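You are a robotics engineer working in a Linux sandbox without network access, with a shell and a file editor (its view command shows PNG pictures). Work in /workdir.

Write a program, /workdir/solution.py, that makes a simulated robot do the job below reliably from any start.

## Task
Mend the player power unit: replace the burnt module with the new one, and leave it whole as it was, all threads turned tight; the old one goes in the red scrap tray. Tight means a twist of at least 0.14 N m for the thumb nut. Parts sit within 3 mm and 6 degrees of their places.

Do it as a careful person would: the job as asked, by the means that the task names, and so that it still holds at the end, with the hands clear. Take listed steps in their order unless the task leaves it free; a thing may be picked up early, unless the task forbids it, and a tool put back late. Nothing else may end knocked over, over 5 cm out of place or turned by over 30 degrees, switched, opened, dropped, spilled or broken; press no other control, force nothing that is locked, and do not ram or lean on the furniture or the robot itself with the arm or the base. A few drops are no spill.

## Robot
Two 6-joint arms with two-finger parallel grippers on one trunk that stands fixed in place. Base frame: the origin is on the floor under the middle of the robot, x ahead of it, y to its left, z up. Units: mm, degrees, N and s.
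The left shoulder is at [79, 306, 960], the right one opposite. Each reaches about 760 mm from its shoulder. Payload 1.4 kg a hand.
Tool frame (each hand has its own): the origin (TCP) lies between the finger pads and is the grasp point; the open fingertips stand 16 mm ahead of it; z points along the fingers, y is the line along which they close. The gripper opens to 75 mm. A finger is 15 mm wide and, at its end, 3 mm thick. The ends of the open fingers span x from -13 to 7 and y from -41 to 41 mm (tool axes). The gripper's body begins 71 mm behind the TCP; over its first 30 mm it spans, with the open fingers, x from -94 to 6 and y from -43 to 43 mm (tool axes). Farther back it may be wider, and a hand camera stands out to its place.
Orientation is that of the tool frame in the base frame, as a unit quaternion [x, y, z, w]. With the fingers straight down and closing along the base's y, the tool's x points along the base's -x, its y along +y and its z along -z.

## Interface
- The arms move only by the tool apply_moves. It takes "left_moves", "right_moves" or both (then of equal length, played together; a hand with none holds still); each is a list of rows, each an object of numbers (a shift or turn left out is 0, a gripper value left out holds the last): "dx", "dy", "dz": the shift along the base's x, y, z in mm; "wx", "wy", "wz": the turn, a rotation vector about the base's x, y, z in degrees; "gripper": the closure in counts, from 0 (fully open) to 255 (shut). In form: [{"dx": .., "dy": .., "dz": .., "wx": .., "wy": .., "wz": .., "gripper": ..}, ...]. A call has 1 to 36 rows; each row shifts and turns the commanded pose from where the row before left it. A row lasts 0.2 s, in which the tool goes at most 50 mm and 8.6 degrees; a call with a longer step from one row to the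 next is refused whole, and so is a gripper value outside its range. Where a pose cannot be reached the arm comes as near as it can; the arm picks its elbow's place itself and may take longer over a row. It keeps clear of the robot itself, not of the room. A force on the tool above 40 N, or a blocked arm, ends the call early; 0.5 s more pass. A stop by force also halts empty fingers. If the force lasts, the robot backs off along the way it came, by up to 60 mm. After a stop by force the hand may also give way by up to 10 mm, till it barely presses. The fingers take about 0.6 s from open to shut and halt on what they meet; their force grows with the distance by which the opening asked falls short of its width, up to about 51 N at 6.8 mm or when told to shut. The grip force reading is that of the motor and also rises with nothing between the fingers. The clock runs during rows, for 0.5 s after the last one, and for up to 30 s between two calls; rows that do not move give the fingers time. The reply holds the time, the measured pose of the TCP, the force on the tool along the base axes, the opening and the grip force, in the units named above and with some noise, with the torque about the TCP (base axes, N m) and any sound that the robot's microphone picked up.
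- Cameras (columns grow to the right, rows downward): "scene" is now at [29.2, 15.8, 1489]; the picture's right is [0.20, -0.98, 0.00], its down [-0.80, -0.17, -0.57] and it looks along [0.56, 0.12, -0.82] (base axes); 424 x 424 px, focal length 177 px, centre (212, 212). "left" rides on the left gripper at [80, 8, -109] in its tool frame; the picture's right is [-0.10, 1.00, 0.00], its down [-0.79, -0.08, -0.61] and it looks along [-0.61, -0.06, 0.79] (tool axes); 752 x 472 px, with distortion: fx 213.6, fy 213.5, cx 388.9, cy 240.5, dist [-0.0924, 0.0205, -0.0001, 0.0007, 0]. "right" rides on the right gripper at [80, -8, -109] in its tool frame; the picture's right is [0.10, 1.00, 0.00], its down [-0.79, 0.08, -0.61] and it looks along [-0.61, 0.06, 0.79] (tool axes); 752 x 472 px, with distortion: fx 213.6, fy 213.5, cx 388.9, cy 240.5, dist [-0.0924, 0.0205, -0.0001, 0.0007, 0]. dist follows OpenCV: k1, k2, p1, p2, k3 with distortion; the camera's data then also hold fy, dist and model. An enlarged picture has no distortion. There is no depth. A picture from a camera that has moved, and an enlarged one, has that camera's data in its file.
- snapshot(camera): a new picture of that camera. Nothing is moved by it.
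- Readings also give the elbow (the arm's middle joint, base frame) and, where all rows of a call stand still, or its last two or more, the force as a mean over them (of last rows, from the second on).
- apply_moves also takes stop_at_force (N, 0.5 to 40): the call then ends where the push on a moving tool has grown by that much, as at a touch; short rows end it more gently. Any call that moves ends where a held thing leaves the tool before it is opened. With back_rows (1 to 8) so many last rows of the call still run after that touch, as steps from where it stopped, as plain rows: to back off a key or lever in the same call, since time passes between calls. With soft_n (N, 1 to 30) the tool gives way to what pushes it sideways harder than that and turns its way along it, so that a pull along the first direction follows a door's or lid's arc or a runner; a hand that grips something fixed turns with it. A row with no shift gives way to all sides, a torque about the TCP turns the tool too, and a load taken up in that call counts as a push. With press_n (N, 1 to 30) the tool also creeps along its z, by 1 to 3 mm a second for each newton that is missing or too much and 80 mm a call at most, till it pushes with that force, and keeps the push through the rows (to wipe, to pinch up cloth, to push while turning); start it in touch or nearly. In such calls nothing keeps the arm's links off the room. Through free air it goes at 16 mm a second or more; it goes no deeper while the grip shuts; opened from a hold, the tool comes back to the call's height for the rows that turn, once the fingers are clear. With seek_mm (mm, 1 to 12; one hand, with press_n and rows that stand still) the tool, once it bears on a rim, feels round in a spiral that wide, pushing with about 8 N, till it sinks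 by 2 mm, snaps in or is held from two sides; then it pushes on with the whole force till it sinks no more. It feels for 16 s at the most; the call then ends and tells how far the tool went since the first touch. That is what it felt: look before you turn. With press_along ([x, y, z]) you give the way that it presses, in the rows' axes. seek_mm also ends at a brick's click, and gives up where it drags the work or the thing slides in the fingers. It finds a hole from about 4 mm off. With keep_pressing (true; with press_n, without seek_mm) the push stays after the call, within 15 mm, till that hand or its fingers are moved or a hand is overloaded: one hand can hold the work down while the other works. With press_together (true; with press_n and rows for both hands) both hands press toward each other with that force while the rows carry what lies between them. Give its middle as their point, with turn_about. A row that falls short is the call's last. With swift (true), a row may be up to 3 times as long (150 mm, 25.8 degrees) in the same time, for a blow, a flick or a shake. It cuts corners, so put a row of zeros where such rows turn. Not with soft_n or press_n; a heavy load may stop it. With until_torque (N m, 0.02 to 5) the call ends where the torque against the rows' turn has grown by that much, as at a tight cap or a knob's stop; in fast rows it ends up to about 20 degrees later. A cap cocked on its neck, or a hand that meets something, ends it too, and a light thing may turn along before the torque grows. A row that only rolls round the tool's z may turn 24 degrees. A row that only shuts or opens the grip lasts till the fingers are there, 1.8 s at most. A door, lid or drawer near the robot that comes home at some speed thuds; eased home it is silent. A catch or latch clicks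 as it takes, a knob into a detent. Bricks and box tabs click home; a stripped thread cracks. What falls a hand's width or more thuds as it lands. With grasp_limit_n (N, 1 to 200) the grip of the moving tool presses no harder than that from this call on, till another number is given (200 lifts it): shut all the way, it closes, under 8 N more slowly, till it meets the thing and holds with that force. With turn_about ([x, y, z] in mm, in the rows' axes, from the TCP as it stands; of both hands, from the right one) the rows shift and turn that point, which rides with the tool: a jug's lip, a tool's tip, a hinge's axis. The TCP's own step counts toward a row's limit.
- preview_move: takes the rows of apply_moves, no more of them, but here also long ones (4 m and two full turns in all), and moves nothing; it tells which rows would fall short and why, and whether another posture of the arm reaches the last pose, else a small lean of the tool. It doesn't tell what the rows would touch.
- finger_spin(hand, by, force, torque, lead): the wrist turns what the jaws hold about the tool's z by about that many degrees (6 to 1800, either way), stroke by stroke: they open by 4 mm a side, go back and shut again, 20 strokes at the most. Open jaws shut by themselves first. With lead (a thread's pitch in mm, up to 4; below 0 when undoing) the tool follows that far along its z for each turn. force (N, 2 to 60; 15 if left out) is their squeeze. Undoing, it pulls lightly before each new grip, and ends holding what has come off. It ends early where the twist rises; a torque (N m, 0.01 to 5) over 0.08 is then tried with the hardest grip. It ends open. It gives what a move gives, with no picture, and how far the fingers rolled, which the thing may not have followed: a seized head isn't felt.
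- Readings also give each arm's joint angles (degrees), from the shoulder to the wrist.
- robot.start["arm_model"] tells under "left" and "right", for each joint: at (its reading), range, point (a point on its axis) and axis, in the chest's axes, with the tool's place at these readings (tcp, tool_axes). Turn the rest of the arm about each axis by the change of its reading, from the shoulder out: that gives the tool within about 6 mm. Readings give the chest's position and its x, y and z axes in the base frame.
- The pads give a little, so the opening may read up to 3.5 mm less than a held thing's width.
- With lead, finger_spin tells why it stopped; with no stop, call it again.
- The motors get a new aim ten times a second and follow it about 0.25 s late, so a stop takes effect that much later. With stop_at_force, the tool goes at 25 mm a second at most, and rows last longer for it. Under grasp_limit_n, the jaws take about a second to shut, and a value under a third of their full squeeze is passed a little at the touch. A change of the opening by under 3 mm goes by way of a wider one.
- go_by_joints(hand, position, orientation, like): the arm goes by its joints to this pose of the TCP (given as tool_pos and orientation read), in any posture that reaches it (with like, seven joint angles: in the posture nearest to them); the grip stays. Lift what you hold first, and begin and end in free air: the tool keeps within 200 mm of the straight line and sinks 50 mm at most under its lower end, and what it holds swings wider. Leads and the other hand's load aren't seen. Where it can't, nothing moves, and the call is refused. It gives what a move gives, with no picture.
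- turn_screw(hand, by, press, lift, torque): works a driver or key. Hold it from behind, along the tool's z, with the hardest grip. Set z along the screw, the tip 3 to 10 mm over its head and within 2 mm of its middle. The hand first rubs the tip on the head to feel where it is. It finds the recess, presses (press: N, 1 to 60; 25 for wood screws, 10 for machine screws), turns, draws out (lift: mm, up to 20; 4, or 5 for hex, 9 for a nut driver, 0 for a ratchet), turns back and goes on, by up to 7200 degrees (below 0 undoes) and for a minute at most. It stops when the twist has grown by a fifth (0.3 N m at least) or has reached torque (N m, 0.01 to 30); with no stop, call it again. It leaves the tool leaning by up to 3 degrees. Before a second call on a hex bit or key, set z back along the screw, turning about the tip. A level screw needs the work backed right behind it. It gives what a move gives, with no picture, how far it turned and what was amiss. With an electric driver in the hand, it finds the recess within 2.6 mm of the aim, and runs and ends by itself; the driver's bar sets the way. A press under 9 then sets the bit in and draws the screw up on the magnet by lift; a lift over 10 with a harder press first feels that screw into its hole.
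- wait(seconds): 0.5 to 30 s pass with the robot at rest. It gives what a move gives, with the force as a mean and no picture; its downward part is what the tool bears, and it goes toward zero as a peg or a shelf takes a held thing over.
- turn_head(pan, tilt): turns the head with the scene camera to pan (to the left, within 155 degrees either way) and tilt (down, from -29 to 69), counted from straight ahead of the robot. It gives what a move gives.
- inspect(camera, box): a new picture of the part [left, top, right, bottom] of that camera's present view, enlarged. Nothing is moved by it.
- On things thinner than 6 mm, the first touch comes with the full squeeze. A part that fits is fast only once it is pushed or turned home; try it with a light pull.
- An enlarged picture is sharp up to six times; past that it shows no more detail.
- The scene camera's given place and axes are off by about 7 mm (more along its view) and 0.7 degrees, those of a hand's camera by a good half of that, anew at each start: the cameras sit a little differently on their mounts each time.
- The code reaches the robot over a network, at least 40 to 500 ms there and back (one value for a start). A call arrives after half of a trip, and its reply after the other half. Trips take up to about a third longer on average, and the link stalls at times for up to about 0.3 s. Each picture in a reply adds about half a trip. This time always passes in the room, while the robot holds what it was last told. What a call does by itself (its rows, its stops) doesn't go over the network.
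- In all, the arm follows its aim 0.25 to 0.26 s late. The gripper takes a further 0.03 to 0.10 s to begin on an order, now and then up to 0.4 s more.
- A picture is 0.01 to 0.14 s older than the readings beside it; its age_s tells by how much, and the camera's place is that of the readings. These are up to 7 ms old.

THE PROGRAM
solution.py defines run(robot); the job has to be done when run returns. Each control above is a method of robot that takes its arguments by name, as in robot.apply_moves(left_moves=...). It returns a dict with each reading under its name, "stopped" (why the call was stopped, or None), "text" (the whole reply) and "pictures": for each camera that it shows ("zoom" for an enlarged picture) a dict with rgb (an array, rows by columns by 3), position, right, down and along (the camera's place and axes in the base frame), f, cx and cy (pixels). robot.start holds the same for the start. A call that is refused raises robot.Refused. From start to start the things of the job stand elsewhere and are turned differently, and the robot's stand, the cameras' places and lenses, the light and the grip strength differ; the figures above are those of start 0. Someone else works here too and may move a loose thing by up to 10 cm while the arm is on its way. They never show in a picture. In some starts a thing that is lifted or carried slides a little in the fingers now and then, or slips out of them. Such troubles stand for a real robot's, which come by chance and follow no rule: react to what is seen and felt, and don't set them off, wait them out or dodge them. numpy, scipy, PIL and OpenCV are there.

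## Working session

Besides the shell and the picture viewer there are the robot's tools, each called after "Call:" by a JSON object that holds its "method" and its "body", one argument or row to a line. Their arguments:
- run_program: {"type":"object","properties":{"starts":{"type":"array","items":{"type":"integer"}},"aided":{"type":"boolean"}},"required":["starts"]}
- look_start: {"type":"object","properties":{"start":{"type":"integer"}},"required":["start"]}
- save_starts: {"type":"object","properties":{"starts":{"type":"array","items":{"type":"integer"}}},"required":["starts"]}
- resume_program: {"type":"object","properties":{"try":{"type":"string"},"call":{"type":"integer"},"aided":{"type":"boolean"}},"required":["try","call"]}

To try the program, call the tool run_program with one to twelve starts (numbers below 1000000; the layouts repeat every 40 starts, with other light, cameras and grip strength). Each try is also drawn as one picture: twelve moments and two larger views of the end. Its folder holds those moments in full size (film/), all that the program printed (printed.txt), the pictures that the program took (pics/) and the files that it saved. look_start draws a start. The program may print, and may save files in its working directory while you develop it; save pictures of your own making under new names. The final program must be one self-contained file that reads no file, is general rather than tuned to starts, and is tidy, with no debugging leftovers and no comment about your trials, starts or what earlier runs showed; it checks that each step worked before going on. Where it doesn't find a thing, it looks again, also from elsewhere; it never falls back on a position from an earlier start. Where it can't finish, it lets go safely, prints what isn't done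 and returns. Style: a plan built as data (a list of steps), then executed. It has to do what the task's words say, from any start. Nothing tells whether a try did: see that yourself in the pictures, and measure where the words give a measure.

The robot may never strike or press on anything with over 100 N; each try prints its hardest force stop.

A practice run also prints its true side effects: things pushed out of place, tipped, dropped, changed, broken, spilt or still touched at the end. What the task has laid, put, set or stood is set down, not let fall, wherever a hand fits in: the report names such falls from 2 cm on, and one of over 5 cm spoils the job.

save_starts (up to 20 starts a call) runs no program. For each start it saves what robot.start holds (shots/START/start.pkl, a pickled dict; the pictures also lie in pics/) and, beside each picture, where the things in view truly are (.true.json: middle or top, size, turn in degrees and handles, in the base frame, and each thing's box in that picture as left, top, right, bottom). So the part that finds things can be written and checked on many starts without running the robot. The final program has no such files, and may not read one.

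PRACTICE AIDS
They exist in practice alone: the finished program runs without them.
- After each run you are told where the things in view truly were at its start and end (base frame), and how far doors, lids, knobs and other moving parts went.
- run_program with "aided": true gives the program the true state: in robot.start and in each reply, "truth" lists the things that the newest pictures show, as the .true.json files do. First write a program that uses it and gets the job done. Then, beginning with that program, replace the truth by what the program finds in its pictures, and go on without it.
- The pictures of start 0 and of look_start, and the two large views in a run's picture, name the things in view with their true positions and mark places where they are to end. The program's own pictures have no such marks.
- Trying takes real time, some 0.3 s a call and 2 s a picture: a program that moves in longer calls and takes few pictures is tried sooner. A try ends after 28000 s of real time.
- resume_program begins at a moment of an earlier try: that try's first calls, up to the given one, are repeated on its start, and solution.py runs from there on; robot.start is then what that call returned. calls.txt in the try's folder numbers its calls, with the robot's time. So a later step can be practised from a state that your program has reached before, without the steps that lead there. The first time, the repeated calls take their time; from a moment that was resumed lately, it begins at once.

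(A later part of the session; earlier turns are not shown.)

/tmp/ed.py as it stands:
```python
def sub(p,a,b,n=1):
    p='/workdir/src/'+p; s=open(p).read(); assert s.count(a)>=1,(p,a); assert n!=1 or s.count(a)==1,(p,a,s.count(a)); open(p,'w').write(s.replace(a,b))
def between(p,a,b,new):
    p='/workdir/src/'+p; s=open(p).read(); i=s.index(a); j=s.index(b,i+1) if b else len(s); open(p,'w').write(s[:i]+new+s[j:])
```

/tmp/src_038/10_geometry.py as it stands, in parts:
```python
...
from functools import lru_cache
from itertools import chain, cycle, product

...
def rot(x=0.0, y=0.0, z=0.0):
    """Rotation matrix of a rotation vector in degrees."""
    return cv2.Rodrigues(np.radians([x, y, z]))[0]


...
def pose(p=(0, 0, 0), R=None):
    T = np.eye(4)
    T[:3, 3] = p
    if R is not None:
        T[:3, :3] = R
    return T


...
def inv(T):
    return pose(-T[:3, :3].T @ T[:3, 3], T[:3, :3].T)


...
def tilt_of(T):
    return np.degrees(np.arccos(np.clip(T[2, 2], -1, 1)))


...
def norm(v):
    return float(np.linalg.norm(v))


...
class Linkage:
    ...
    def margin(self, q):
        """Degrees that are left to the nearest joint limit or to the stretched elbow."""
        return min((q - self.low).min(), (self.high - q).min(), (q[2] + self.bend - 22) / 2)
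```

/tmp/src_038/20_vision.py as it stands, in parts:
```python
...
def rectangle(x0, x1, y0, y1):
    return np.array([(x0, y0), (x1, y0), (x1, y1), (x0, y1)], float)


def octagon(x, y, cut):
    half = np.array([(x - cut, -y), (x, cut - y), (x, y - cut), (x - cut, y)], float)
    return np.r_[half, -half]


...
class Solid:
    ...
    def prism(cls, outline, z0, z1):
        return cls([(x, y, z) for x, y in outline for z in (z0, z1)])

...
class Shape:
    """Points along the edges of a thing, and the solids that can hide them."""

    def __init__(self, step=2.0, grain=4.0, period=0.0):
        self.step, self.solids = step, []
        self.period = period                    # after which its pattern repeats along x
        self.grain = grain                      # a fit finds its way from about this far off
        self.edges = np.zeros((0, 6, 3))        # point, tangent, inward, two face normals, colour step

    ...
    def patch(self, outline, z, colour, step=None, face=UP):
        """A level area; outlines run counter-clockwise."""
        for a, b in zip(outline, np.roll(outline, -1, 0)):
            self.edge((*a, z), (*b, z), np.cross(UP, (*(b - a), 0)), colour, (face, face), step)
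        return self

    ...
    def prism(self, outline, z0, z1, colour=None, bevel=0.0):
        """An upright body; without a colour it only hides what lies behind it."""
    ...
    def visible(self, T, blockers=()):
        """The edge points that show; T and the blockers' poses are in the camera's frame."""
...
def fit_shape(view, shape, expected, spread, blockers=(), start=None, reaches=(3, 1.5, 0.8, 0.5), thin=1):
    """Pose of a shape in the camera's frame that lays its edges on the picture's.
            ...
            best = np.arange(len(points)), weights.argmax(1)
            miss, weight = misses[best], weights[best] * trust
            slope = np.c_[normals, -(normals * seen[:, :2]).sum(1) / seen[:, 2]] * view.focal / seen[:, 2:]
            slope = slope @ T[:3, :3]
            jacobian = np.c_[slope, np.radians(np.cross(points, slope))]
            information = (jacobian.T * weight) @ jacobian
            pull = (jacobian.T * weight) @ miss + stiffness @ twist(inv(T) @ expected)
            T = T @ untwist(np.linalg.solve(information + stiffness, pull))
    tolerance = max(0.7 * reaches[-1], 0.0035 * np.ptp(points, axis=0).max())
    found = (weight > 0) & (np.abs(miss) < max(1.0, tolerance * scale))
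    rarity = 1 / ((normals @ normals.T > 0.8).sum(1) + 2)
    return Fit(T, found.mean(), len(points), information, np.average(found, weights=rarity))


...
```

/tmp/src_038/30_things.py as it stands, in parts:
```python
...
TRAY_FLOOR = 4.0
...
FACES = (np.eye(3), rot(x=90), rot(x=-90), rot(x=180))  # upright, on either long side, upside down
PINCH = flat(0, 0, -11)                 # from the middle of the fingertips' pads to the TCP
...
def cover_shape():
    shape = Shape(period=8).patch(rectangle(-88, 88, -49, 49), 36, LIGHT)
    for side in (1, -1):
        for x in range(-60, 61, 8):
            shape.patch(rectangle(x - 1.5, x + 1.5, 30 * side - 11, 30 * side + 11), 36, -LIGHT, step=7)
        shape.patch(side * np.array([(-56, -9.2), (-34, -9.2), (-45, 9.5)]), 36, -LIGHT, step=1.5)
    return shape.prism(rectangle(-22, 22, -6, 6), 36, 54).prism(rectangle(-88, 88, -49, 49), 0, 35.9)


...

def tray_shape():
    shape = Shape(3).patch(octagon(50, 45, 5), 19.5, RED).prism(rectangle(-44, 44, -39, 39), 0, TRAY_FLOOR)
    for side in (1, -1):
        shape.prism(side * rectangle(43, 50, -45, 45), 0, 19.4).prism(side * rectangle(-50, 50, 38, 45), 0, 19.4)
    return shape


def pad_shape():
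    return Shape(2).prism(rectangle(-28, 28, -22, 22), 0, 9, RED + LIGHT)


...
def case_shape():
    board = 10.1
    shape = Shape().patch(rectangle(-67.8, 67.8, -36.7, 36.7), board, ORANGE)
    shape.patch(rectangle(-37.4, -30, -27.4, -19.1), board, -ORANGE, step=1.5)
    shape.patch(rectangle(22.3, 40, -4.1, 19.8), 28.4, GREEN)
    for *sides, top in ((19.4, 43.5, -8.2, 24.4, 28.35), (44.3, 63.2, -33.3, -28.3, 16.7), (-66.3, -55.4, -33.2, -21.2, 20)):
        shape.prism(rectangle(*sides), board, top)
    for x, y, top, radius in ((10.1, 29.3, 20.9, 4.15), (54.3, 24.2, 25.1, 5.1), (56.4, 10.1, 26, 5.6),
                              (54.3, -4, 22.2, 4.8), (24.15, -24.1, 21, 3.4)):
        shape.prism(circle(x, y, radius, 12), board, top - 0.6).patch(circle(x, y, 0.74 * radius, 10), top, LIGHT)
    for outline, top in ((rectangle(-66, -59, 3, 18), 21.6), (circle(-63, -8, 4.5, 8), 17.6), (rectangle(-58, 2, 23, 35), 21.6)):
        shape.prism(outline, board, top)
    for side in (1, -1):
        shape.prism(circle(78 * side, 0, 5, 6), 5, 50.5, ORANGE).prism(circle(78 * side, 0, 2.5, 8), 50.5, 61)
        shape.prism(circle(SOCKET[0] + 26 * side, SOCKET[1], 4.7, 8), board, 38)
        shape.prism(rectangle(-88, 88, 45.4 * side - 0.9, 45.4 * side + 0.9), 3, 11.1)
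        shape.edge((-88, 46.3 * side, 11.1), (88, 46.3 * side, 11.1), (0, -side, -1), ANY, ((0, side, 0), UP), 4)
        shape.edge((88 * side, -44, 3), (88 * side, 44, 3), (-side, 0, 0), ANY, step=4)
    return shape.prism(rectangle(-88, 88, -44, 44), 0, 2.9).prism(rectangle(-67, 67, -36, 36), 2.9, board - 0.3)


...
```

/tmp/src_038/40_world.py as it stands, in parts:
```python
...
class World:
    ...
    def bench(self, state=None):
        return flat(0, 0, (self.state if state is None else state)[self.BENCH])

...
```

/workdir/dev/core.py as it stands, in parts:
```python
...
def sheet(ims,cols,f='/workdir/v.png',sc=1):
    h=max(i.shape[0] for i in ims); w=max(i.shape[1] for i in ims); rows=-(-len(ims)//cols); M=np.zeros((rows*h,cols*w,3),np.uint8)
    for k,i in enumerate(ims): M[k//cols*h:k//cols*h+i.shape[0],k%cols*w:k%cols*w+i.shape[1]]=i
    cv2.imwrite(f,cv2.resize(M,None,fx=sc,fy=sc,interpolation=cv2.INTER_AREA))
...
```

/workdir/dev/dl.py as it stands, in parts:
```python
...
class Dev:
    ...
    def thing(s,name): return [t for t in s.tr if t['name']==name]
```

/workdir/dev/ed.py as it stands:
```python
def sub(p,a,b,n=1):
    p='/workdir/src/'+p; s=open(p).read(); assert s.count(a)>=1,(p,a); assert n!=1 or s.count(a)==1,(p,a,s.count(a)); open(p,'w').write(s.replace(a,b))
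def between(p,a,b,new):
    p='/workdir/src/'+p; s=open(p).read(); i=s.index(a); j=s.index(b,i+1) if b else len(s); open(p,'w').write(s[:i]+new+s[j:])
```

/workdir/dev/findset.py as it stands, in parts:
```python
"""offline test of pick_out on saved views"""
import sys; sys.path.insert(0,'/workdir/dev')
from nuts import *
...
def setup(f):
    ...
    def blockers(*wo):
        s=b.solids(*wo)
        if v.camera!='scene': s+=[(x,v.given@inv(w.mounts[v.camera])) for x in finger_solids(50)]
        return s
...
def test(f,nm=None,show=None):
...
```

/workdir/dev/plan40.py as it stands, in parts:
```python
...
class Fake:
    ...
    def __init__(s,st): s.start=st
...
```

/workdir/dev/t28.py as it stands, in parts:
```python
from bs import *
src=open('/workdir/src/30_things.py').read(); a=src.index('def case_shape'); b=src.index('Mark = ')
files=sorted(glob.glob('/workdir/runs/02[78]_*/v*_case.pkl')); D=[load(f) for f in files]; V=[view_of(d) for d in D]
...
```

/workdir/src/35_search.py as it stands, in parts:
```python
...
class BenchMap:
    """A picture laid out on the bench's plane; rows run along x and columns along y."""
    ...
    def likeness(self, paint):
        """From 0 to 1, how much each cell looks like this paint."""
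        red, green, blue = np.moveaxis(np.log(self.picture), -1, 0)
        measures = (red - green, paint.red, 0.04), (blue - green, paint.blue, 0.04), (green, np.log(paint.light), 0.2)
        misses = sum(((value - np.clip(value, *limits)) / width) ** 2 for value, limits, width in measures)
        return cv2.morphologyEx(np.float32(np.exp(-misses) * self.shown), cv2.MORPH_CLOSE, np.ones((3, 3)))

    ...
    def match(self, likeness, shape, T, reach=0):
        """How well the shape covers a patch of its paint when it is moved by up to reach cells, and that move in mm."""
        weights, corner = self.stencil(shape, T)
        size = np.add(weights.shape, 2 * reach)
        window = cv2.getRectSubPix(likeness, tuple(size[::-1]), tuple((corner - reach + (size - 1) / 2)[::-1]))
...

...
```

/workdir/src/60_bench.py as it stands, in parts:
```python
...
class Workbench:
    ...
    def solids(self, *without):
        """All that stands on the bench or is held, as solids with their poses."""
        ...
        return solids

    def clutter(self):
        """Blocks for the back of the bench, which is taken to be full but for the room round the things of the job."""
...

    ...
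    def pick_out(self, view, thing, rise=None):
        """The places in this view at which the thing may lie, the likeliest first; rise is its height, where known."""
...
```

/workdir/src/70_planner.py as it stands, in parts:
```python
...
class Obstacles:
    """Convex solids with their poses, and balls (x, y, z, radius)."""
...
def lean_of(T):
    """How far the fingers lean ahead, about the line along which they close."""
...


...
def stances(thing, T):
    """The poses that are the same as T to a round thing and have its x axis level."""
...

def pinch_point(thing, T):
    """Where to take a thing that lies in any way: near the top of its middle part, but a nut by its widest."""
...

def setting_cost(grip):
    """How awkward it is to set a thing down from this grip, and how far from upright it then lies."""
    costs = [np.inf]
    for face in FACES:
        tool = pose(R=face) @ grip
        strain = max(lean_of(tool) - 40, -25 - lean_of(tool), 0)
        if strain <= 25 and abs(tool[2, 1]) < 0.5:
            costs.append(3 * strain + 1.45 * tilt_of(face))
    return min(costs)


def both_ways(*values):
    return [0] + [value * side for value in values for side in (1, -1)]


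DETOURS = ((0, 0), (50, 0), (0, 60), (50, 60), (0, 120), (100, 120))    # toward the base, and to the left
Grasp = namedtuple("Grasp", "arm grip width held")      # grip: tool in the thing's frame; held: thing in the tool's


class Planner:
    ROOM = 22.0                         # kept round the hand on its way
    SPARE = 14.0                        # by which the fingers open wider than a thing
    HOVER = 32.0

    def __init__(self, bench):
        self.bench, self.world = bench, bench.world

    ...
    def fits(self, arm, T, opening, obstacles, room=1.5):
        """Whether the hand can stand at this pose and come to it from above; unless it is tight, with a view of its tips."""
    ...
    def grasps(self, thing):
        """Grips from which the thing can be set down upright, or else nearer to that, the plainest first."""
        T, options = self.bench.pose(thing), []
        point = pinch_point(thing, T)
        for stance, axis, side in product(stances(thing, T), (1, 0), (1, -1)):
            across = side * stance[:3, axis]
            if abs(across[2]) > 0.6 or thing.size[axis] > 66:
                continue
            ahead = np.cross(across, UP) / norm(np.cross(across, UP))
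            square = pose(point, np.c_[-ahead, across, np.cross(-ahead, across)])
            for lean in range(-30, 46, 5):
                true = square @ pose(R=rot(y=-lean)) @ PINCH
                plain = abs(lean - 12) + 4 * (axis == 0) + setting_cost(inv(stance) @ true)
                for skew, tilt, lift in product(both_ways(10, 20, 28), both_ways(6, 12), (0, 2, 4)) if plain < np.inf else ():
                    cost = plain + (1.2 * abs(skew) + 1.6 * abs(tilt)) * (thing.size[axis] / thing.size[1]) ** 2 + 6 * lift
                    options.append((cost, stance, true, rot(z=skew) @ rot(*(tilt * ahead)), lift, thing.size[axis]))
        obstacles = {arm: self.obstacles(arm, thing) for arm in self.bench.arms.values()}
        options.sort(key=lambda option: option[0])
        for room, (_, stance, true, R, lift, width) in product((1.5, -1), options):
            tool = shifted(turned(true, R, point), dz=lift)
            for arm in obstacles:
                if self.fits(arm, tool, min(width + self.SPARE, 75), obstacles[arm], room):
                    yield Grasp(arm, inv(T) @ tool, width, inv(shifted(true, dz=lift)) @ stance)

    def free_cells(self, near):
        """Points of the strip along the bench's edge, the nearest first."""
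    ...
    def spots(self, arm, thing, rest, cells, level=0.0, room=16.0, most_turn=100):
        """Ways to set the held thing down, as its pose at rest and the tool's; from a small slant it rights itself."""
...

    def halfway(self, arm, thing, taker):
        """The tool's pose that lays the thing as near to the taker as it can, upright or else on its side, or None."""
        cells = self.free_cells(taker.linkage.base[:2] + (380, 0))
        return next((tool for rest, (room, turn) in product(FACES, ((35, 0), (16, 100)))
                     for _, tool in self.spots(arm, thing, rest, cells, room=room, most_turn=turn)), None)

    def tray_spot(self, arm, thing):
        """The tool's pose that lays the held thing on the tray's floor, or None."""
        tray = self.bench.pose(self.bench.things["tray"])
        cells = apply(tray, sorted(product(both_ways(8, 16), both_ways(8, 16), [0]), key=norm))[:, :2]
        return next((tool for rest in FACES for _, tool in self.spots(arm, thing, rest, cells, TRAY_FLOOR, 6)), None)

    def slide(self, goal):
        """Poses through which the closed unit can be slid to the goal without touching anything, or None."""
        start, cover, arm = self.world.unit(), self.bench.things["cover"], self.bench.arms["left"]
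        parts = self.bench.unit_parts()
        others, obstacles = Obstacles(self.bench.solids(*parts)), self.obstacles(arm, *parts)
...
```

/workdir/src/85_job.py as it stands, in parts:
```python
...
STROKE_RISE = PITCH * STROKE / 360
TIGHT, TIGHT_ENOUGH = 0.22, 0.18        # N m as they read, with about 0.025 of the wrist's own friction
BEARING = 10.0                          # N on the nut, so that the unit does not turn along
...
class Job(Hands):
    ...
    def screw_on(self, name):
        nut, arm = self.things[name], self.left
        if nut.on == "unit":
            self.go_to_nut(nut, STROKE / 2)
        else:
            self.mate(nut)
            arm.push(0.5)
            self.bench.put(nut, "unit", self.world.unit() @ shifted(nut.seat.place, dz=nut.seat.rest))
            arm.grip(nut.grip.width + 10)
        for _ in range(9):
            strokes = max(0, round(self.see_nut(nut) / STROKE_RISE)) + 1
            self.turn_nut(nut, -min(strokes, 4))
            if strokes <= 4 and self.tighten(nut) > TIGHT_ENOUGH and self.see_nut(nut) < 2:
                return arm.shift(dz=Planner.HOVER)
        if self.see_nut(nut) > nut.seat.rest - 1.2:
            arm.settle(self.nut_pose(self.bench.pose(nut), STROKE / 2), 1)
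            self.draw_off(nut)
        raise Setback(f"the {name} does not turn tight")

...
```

View /workdir/v.png

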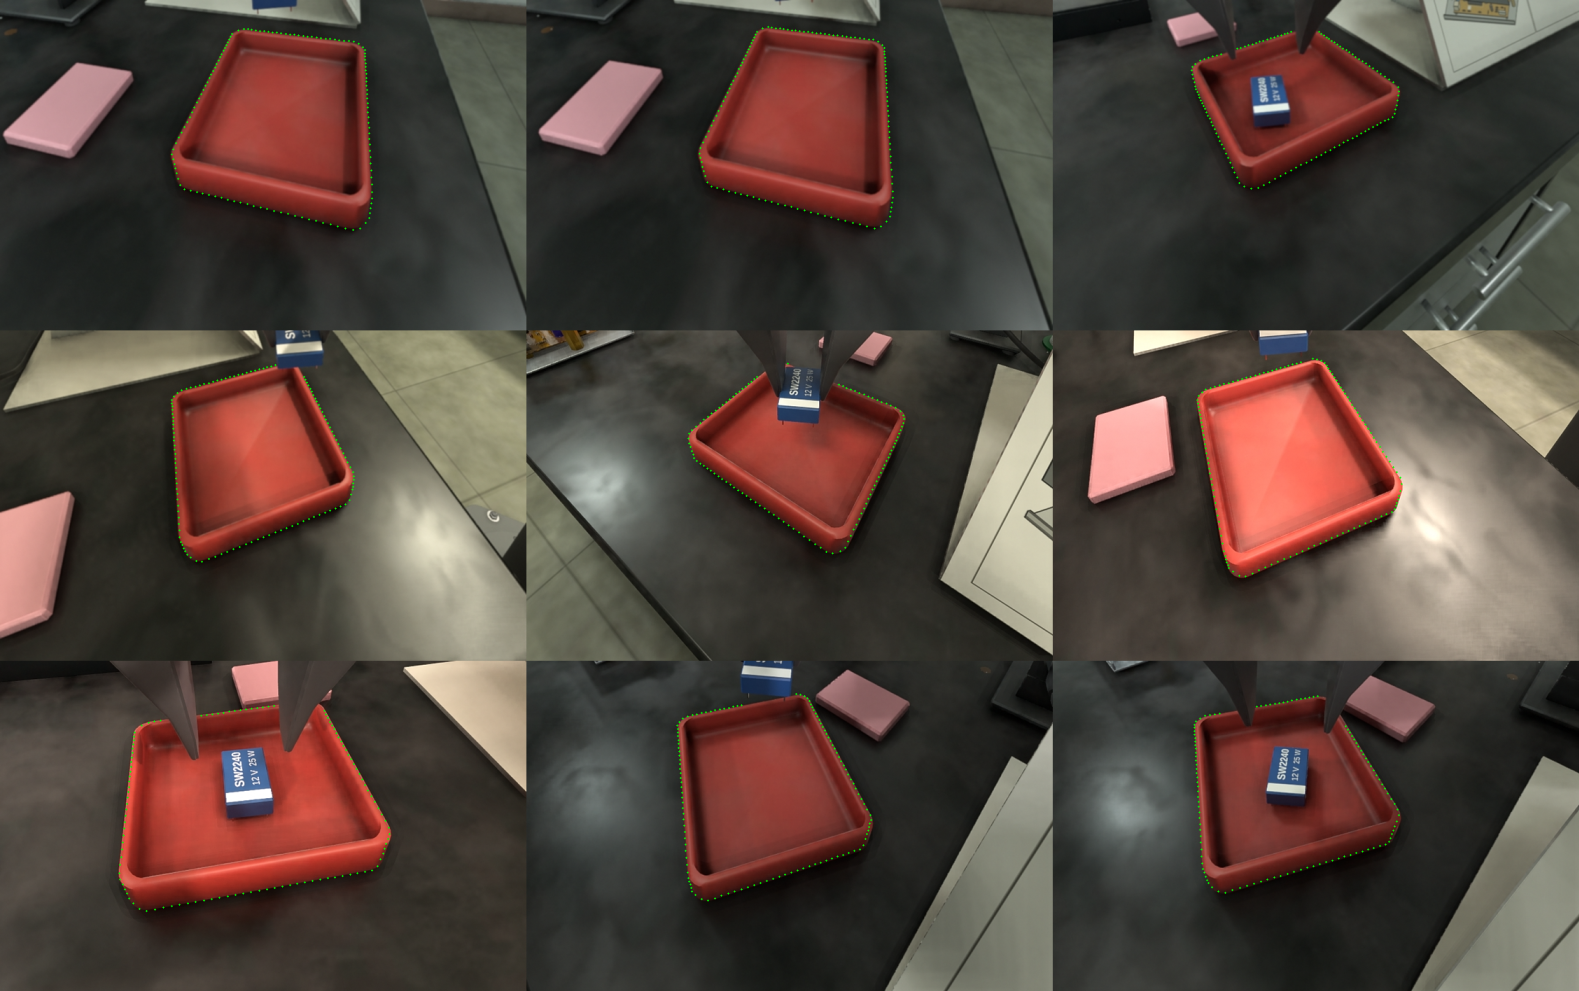

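```bash
cd /workdir/dev && cat > /tmp/e1.py <<'E'
import sys; sys.path.insert(0,'/workdir/dev')
from ed import *
between('30_things.py','def tray_shape():','def pad_shape():','''def tray_shape():
    shape = Shape(3).prism(rectangle(-44, 44, -39, 39), 0, TRAY_FLOOR)
    shape.edges = Shape(3).prism(octagon(50, 45, 4.5), 0, 20, RED, 1.5).edges
    for side in (1, -1):
        shape.prism(side * rectangle(43, 49, -41, 41), 1, 19.4).prism(side * rectangle(-46, 46, 38, 44), 1, 19.4)
    return shape


''')
between('70_planner.py','def setting_cost(grip):','def both_ways','''def setting_cost(grip):
    """How awkward it is to set a thing down from this grip, and how far from upright it then lies."""
    costs = [np.inf]
    for face in FACES:
        tool = pose(R=face) @ grip
        strain = max(lean_of(tool) - 40, -25 - lean_of(tool), 0)
        if strain <= 25 and abs(tool[2, 1]) < 0.5:
            costs.append(3 * strain + 1.45 * tilt_of(face))
    return min(costs)


def square_grips(thing, T):
    """Grips square to the thing's sides: their cost, the thing's stance, the tool's pose and the axis that they span."""
    point = pinch_point(thing, T)
    for stance, axis, side in product(stances(thing, T), (1, 0), (1, -1)):
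        across = side * stance[:3, axis]
        if abs(across[2]) < 0.6 and thing.size[axis] < 66:
            back = np.cross(UP, across) / norm(np.cross(UP, across))
            for lean in range(-30, 46, 5):
                tool = pose(point, np.c_[back, across, np.cross(back, across)] @ rot(y=-lean)) @ PINCH
                cost = abs(lean - 12) + 4 * (axis == 0) + setting_cost(inv(stance) @ tool)
                if cost < np.inf:
                    yield cost, stance, tool, axis


''')
between('70_planner.py','''        T, options = self.bench.pose(thing), []
        point = pinch_point(thing, T)''','''        obstacles = {arm: self.obstacles(arm, thing) for arm''','''        T, options = self.bench.pose(thing), []
        point = pinch_point(thing, T)
        for plain, stance, true, axis in square_grips(thing, T):
            ahead = np.cross(true[:3, 1], UP)
            for skew, tilt, lift in product(both_ways(10, 20, 28), both_ways(6, 12), (0, 2, 4)):
                cost = plain + (1.2 * abs(skew) + 1.6 * abs(tilt)) * (thing.size[axis] / thing.size[1]) ** 2 + 6 * lift
                options.append((cost, stance, true, rot(z=skew) @ rot(*(tilt * ahead)), lift, thing.size[axis]))
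''')
between('70_planner.py','    def halfway(self','    def tray_spot','''    def halfway(self, arm, thing, taker):
        """The tool's pose that lays the thing near the taker: upright, or else so that the next grip can right it."""
        cells = self.free_cells(taker.linkage.base[:2] + (380, 0))
        obstacles = Obstacles(self.bench.solids(thing) + self.bench.clutter() + [(self.bench.top, self.world.bench())])

        def can_be_righted(T):
            grips = [(tool, thing.size[axis]) for cost, _, tool, axis in square_grips(thing, T) if cost < 1.45 * tilt_of(T)]
            return any(self.fits(one, tool, width + self.SPARE, obstacles, 5) and one.margin(tool) > 8
                       for tool, width in grips for one in self.bench.arms.values())
        for choosy, rest, (room, turn) in product((True, False), FACES, ((35, 0), (35, 100), (16, 100))):
            for T, tool in islice(self.spots(arm, thing, rest, cells, room=room, most_turn=turn), 150):
                if tilt_of(T) < 10 or not choosy or can_be_righted(T):
                    return tool
        return None

''')
sub('10_geometry.py','import chain, cycle, product','import chain, cycle, islice, product')
E
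python3 /tmp/e1.py && python3 findset.py '03[89]*/v*find_tray.pkl' | tail -40
```

```text
038_start13/v087     tray        s FALSE 1.4s worth 0.77 [489. -70. 755.] tilt 0 next []
038_start13/v089     tray        r ok    1.4s worth 0.65 [484. -81. 757.] tilt 0 next []
038_start13/v091     tray        r ok    1.4s worth 0.58 [486. -71. 758.] tilt 0 next []
038_start13/v107     tray        s FALSE 1.6s worth 0.86 [488. -70. 757.] tilt 0 next []
038_start23/v031     tray        s ok    0.7s worth 0.30 [448. -68. 759.] tilt 0 next []
038_start23/v036     tray        r ok    1.8s worth 0.62 [446. -79. 759.] tilt 0 next []
038_start23/v039     tray        l ok    2.6s worth 0.77 [453. -75. 759.] tilt 0 next []
038_start23/v041     tray        l ok    1.5s worth 0.58 [453. -80. 758.] tilt 0 next []
038_start23/v062     tray        r ok    1.5s worth 0.66 [447. -81. 758.] tilt 0 next []
038_start23/v065     tray        l ok    3.0s worth 0.78 [454. -80. 758.] tilt 0 next []
038_start23/v066     tray        l ok    3.3s worth 0.68 [457. -73. 758.] tilt 0 next []
038_start23/v068     tray        l ok    1.6s worth 0.62 [459. -76. 759.] tilt 0 next []
038_start23/v076     tray        l ok    2.6s worth 0.74 [456. -79. 758.] tilt 0 next []
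038_start23/v077     tray        l ok    2.8s worth 0.77 [456. -79. 758.] tilt 0 next []
038_start23/v085     tray        r ok    2.5s worth 0.77 [447. -84. 759.] tilt 0 next []
038_start25/v005     tray        s ok    2.5s worth 0.79 [ 408. -195.  761.] tilt 0 next []
038_start29/v005     tray        s ok    1.9s worth 0.70 [424. -68. 759.] tilt 0 next []
038_start29/v051     tray        l ok    2.3s worth 0.75 [424. -73. 759.] tilt 0 next []
038_start29/v054     tray        s ok    2.2s worth 0.79 [423. -68. 762.] tilt 0 next []
038_start29/v056     tray        r FALSE 3.2s worth 0.83 [448. -32. 759.] tilt 0 next [(0.32, 484, -28)]
038_start29/v058     tray        r FALSE 3.1s worth 0.69 [449. -45. 759.] tilt 0 next []
038_start29/v059     tray        l ok    2.3s worth 0.79 [425. -72. 758.] tilt 0 next []
038_start29/v060     tray        r miss  1.3s true [([429.0, -64.0, 760.0], 0)]
038_start29/v061     tray        r FALSE 1.8s worth 0.35 [460. -77. 768.] tilt 0 next []
038_start29/v062     tray        l miss  1.4s true [([429.0, -64.0, 760.0], 0)]
038_start29/v065     tray        l ok    1.6s worth 0.49 [429. -69. 759.] tilt 0 next []
038_start29/v071     tray        l ok    1.7s worth 0.61 [420. -74. 759.] tilt 0 next []
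038_start29/v072     tray        l ok    2.1s worth 0.71 [422. -72. 759.] tilt 0 next []
038_start5/v024      tray        l ok    2.1s worth 0.79 [367. -47. 759.] tilt 0 next []
038_start9/v032      tray        r ok    3.0s worth 0.78 [ 430. -222.  758.] tilt 0 next []
039_start13/v005     tray        s ok    1.4s worth 0.72 [484. -67. 760.] tilt 0 next []
039_start13/v028     tray        s FALSE 1.6s worth 0.71 [484. -69. 761.] tilt 0 next []
039_start13/v032     tray        r ok    1.4s worth 0.49 [482. -71. 758.] tilt 0 next []
039_start13/v036     tray        l ok    1.7s worth 0.47 [484. -75. 759.] tilt 0 next []
039_start23/v026     tray        l ok    2.7s worth 0.75 [451. -77. 759.] tilt 0 next []
039_start23/v027     tray        l ok    2.6s worth 0.78 [451. -78. 760.] tilt 0 next []
039_start25/v005     tray        s ok    1.9s worth 0.78 [ 408. -195.  760.] tilt 0 next []
039_start4/v007      tray        s ok    2.6s worth 0.68 [ 467. -122.  761.] tilt 0 next [(0.31, 499, -112)]
039_start4/v028      tray        l ok    2.1s worth 0.79 [ 481. -130.  759.] tilt 0 next []
Counter({'ok': 113, 'none': 37, 'FALSE': 7, 'miss': 2})
```

```bash
cd /workdir/dev && cat > /tmp/t2.py <<'E'
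import sys; sys.path.insert(0,'/workdir/dev')
from findset import *
sh=[]
for t in '039_start23/v026 038_start23/v041 038_start13/v091 039_start4/v007 038_start23/v031 039_start13/v005 038_start29/v056 039_start13/v032 038_start23/v036'.split():
    f='/workdir/runs/'+t+'_find_tray.pkl'; print(test(f,None,sh)[1])
    job,v,d,first=setup(f); b=job.bench; th=job.things['tray']; S=b.pick_out(v,th); T=S[0].pose; C=d['C']
    bl=[(s,inv(C)@P) for s,P in b.blockers(th)]
    fit=fit_shape(v,th.shape,inv(C)@T,np.diag([8,8,10,2,2,12.])**2,bl)
    bm=BenchMap(v,C,b.world.bench()[2,3],2); m=bm.match(bm.likeness(th.paint),th.shape,T)[0]
    print('   score %.2f even %.2f n %d of %d match %.2f z %.1f'%(fit.score,fit.even,fit.count,len(th.shape.visible(fit.pose)),m,(C@fit.pose)[2,3]-b.world.bench()[2,3]))
sheet(sh,3,sc=.7)
E
python3 /tmp/t2.py
```

```text
039_start23/v026     tray        l ok    3.1s worth 0.75 [451. -77. 759.] tilt 0 next []
   score 0.74 even 0.74 n 131 of 131 match 0.95 z -1.5
038_start23/v041     tray        l ok    2.2s worth 0.58 [453. -80. 758.] tilt 0 next []
   score 0.89 even 0.92 n 65 of 129 match 0.51 z 0.8
038_start13/v091     tray        r ok    1.8s worth 0.58 [486. -71. 758.] tilt 0 next []
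   score 0.92 even 0.92 n 66 of 131 match 0.60 z -1.6
039_start4/v007      tray        s ok    2.7s worth 0.68 [ 467. -122.  761.] tilt 0 next [(0.31, 499, -112)]
   score 0.76 even 0.71 n 132 of 132 match 0.88 z -1.8
038_start23/v031     tray        s ok    0.8s worth 0.30 [448. -68. 759.] tilt 0 next []
   score 0.62 even 0.55 n 53 of 132 match 0.29 z 0.6
039_start13/v005     tray        s ok    1.5s worth 0.72 [484. -67. 760.] tilt 0 next []
   score 0.74 even 0.62 n 132 of 132 match 0.95 z 5.1
038_start29/v056     tray        r FALSE 3.6s worth 0.83 [448. -32. 759.] tilt 0 next [(0.32, 484, -28)]
   score 0.86 even 0.77 n 114 of 131 match 0.83 z -2.9
039_start13/v032     tray        r ok    1.8s worth 0.49 [482. -71. 758.] tilt 0 next []
   score 0.96 even 0.94 n 52 of 122 match 0.34 z -2.2
038_start23/v036     tray        r ok    2.0s worth 0.62 [446. -79. 759.] tilt 0 next []
   score 0.98 even 0.96 n 64 of 122 match 0.56 z -0.1
```

View /workdir/v.png

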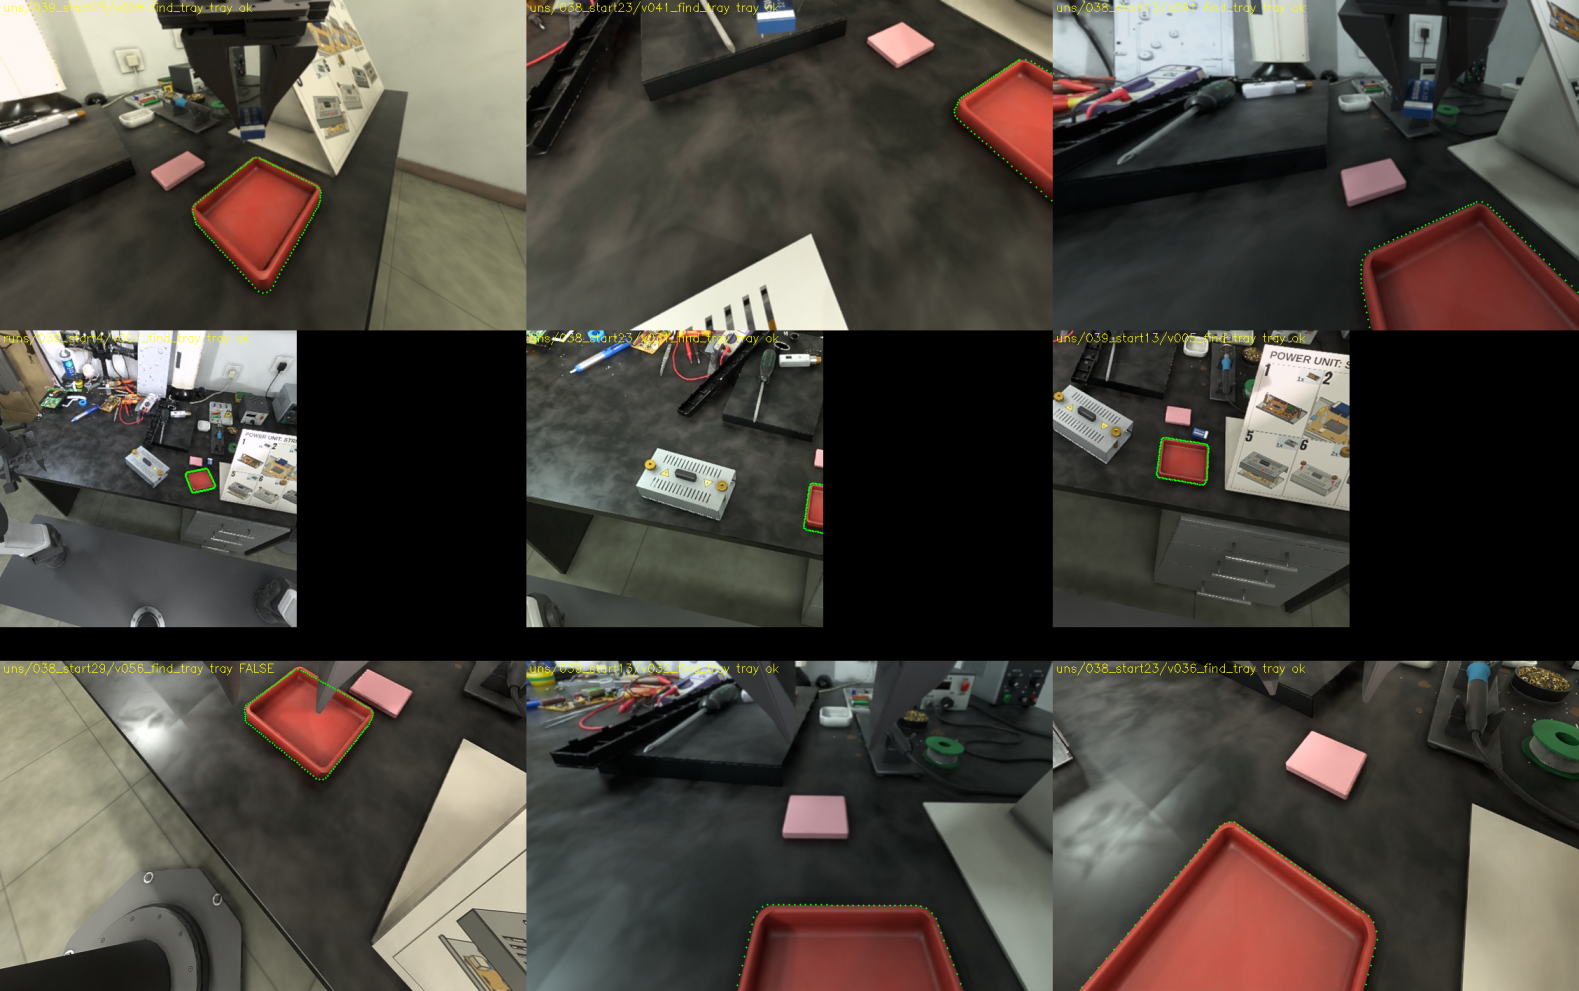

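```bash
cd /workdir/dev && cat > /tmp/e1.py <<'E'
import sys; sys.path.insert(0,'/workdir/dev')
from ed import *
sub('20_vision.py','''    def __init__(self, step=2.0, grain=4.0, period=0.0):
        self.step, self.solids = step, []
''','''    def __init__(self, step=2.0, grain=4.0, period=0.0, tolerance=0.35):
        self.step, self.solids = step, []
        self.tolerance = tolerance              # by which a true edge may miss the model's
''')
sub('20_vision.py','''    tolerance = max(0.7 * reaches[-1], 0.0035 * np.ptp(points, axis=0).max())
    found = (weight > 0) & (np.abs(miss) < max(1.0, tolerance * scale))''','''    found = (weight > 0) & (np.abs(miss) < max(1.0, max(0.7 * reaches[-1], shape.tolerance) * scale))''')
sub('30_things.py','Shape(period=8)','Shape(period=8, tolerance=0.6)')
sub('30_things.py','shape = Shape().patch(rectangle(-67.8','shape = Shape(tolerance=0.6).patch(rectangle(-67.8')
sub('30_things.py','shape = Shape(3).prism(rectangle(-44','shape = Shape(tolerance=1.2).prism(rectangle(-44')
sub('30_things.py','Shape(2).prism(rectangle(-28','Shape(tolerance=0.6).prism(rectangle(-28')
E
python3 /tmp/e1.py && python3 /tmp/t2.py; cat >> plan40.py <<'E'
E
sed -i 's/R=rot(z=t\[.yaw.\])@rot(x=t\[.tilt.\] if/R=rot(z=t["yaw"]+float(os.environ.get("YAW",0))*(n=="new module"))@rot(x=float(os.environ.get("ROLL",t["tilt"])) if n=="new module" and "ROLL" in os.environ else t["tilt"] if/' plan40.py; grep -n ROLL plan40.py | cut -c1-100; for r in 90 -90; do for y in 0 60 120; do ROLL=$r YAW=$y python3 plan40.py 25 29; done; done
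```

```text
039_start23/v026     tray        l ok    3.4s worth 0.83 [451. -77. 759.] tilt 0 next []
   score 0.83 even 0.82 n 131 of 131 match 0.94 z -1.6
038_start23/v041     tray        l ok    1.9s worth 0.61 [453. -80. 758.] tilt 0 next []
   score 0.95 even 0.96 n 65 of 129 match 0.51 z 0.8
038_start13/v091     tray        r ok    1.7s worth 0.63 [486. -71. 758.] tilt 0 next []
   score 0.98 even 0.99 n 66 of 131 match 0.60 z -1.6
039_start4/v007      tray        s ok    3.2s worth 0.68 [ 467. -122.  761.] tilt 0 next [(0.31, 499, -112)]
   score 0.76 even 0.71 n 132 of 132 match 0.88 z -1.8
038_start23/v031     tray        s ok    0.8s worth 0.30 [448. -68. 759.] tilt 0 next []
   score 0.62 even 0.55 n 53 of 132 match 0.29 z 0.6
039_start13/v005     tray        s ok    1.7s worth 0.72 [484. -67. 760.] tilt 0 next []
   score 0.74 even 0.62 n 132 of 132 match 0.95 z 5.1
038_start29/v056     tray        r FALSE 3.4s worth 0.92 [447. -32. 760.] tilt 0 next [(0.35, 484, -28)]
   score 0.96 even 0.96 n 114 of 131 match 0.84 z -2.3
039_start13/v032     tray        r ok    1.4s worth 0.51 [482. -71. 758.] tilt 0 next []
   score 1.00 even 1.00 n 52 of 122 match 0.34 z -2.2
038_start23/v036     tray        r ok    2.2s worth 0.64 [446. -79. 759.] tilt 0 next []
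   score 1.00 even 1.00 n 64 of 122 match 0.56 z -0.1
15:            t=tr[k]; th=job.things[n]; R=rot(z=t["yaw"]+float(os.environ.get("YAW",0))*(n=="new m
25 290 tray 35 | r pick w32 l45 y-47 side0 sk0 z21 put [410  53] l-25 | l pick w20 l15 y91 side0 sk0 z13 4.7s
29 290 tray 25 | r pick w32 l30 y-92 side0 sk0 z19 put [369  58] l30 | l pick w32 l-30 y85 side0 sk0 z19 put [410 369] l40 | l pick w20 l15 y90 side0 sk0 z13 9.2s
25 290 tray 35 | r pick w32 l45 y3 side-0 sk10 z21 put [410  53] l-25 | l pick w20 l15 y91 side0 sk0 z13 10.8s
29 290 tray 25 | r pick w32 l30 y-32 side0 sk0 z21 put [369  58] l30 | l pick w32 l-30 y85 side0 sk0 z19 put [410 369] l40 | l pick w20 l15 y90 side0 sk0 z13 13.3s
25 290 tray 35 | r pick w32 l25 y-107 side0 sk0 z21 put [352  83] l25 | l pick w32 l-30 y87 side-0 sk0 z19 put [392 431] l40 | l pick w20 l15 y90 side0 sk0 z13 9.7s
29 290 tray 25 | r pick w32 l10 y0 side-12 sk30 z23 put [369  58] l10 | l pick w32 l-30 y85 side-0 sk0 z19 put [410 369] l40 | l pick w20 l15 y90 side0 sk0 z13 16.0s
25 290 tray 35 | r pick w32 l35 y-47 side-0 sk0 z19 put [352  83] l35 | l pick w32 l-30 y87 side-0 sk0 z19 put [392 431] l40 | l pick w20 l15 y-90 side-0 sk0 z13 11.4s
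29 290 tray 25 | r pick w32 l-30 y88 side-6 sk6 z19 put [428  63] l40 | l pick w20 l15 y-13 side-0 sk0 z13 12.2s
25 290 tray 35 | r pick w32 l10 y3 side0 sk10 z19 put [352  83] l10 | l pick w32 l-30 y87 side0 sk0 z19 put [392 431] l40 | l pick w20 l15 y-90 side-0 sk0 z13 13.5s
29 290 tray 25 | r pick w32 l45 y-32 side-0 sk0 z21 put [428  63] l-25 | l pick w20 l15 y-93 side-0 sk0 z13 10.5s
25 290 tray 35 | r pick w32 l45 y-88 side-0 sk20 z19 put [410  53] l-25 | l pick w20 l15 y-90 side-0 sk0 z13 6.9s
29 290 tray 25 | r pick w32 l10 y0 side-12 sk30 z23 put [397  86] l10 | l pick w32 l45 y83 side-0 sk0 z19 put [410 369] l-25 | l pick w20 l15 y70 side-0 sk0 z13 17.7s
```

```bash
cd /workdir && for f in runs/03[3-7]*/log.txt; do echo $f; grep "Mz\|===== 1[234]" $f | awk '/=====/{printf "\n  %s %s %s %s: ",$2,$3,$4,$5} /Mz/{for(i=1;i<=NF;i++) if($i=="Mz") printf "%s%s ", substr($4,1,1), $(i+1)}'; echo; done 2>/dev/null | cut -c1-700
```

```text
runs/033_start3/log.txt

runs/034_start0/log.txt

runs/034_start3/log.txt

runs/035_start0/log.txt

runs/035_start3/log.txt

runs/036_start0/log.txt

runs/036_start3/log.txt

runs/037_start1/log.txt

  12 ('screw_on', 'right nut'): s-0.03 s0.01 g0.01 p-0.02 t0.06 t0.01 t0.0 t0.01 t0.03 t0.03 t0.04 t0.02 t0.01 t0.0 t0.0 t0.01 t-0.02 t0.0 p-0.03 g0.01 s0.02 s-0.01 s-0.03 g0.04 p0.03 t0.26 t0.25 t0.33 p0.06 g0.03 
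  13 ('screw_on', 'left nut'): s0.01 g-0.01 p-0.02 t0.02 t0.01 t0.03 t0.04 t0.03 t0.05 t0.02 t0.02 t0.01 t0.0 t0.02 t0.05 t0.03 t0.01 p0.03 g0.01 s0.03 s-0.02 g0.02 p-0.02 t0.22 t0.25 t0.27 p0.03 g0.02 
  14 ('put_back',) 1137.6 #657: 
runs/037_start1000/log.txt

runs/037_start1002/log.txt

runs/037_start25/log.txt
```

```bash
cd /workdir/dev && cat > /tmp/e1.py <<'E'
import sys; sys.path.insert(0,'/workdir/dev')
from ed import *
sub('85_job.py','/ STROKE_RISE)) + 1','/ STROKE_RISE)) + 2')
sub('85_job.py','= 0.22, 0.18 ','= 0.22, 0.19 ')
E
python3 /tmp/e1.py; cd ..; cp -r src /tmp/src_040; ./stub.sh; cat solution.py
```

```text
import sys; sys.path.insert(0,'/workdir/dev')
from harness import *
def run(robot): Dev(robot,None).go(upto=99,tries=2)
```

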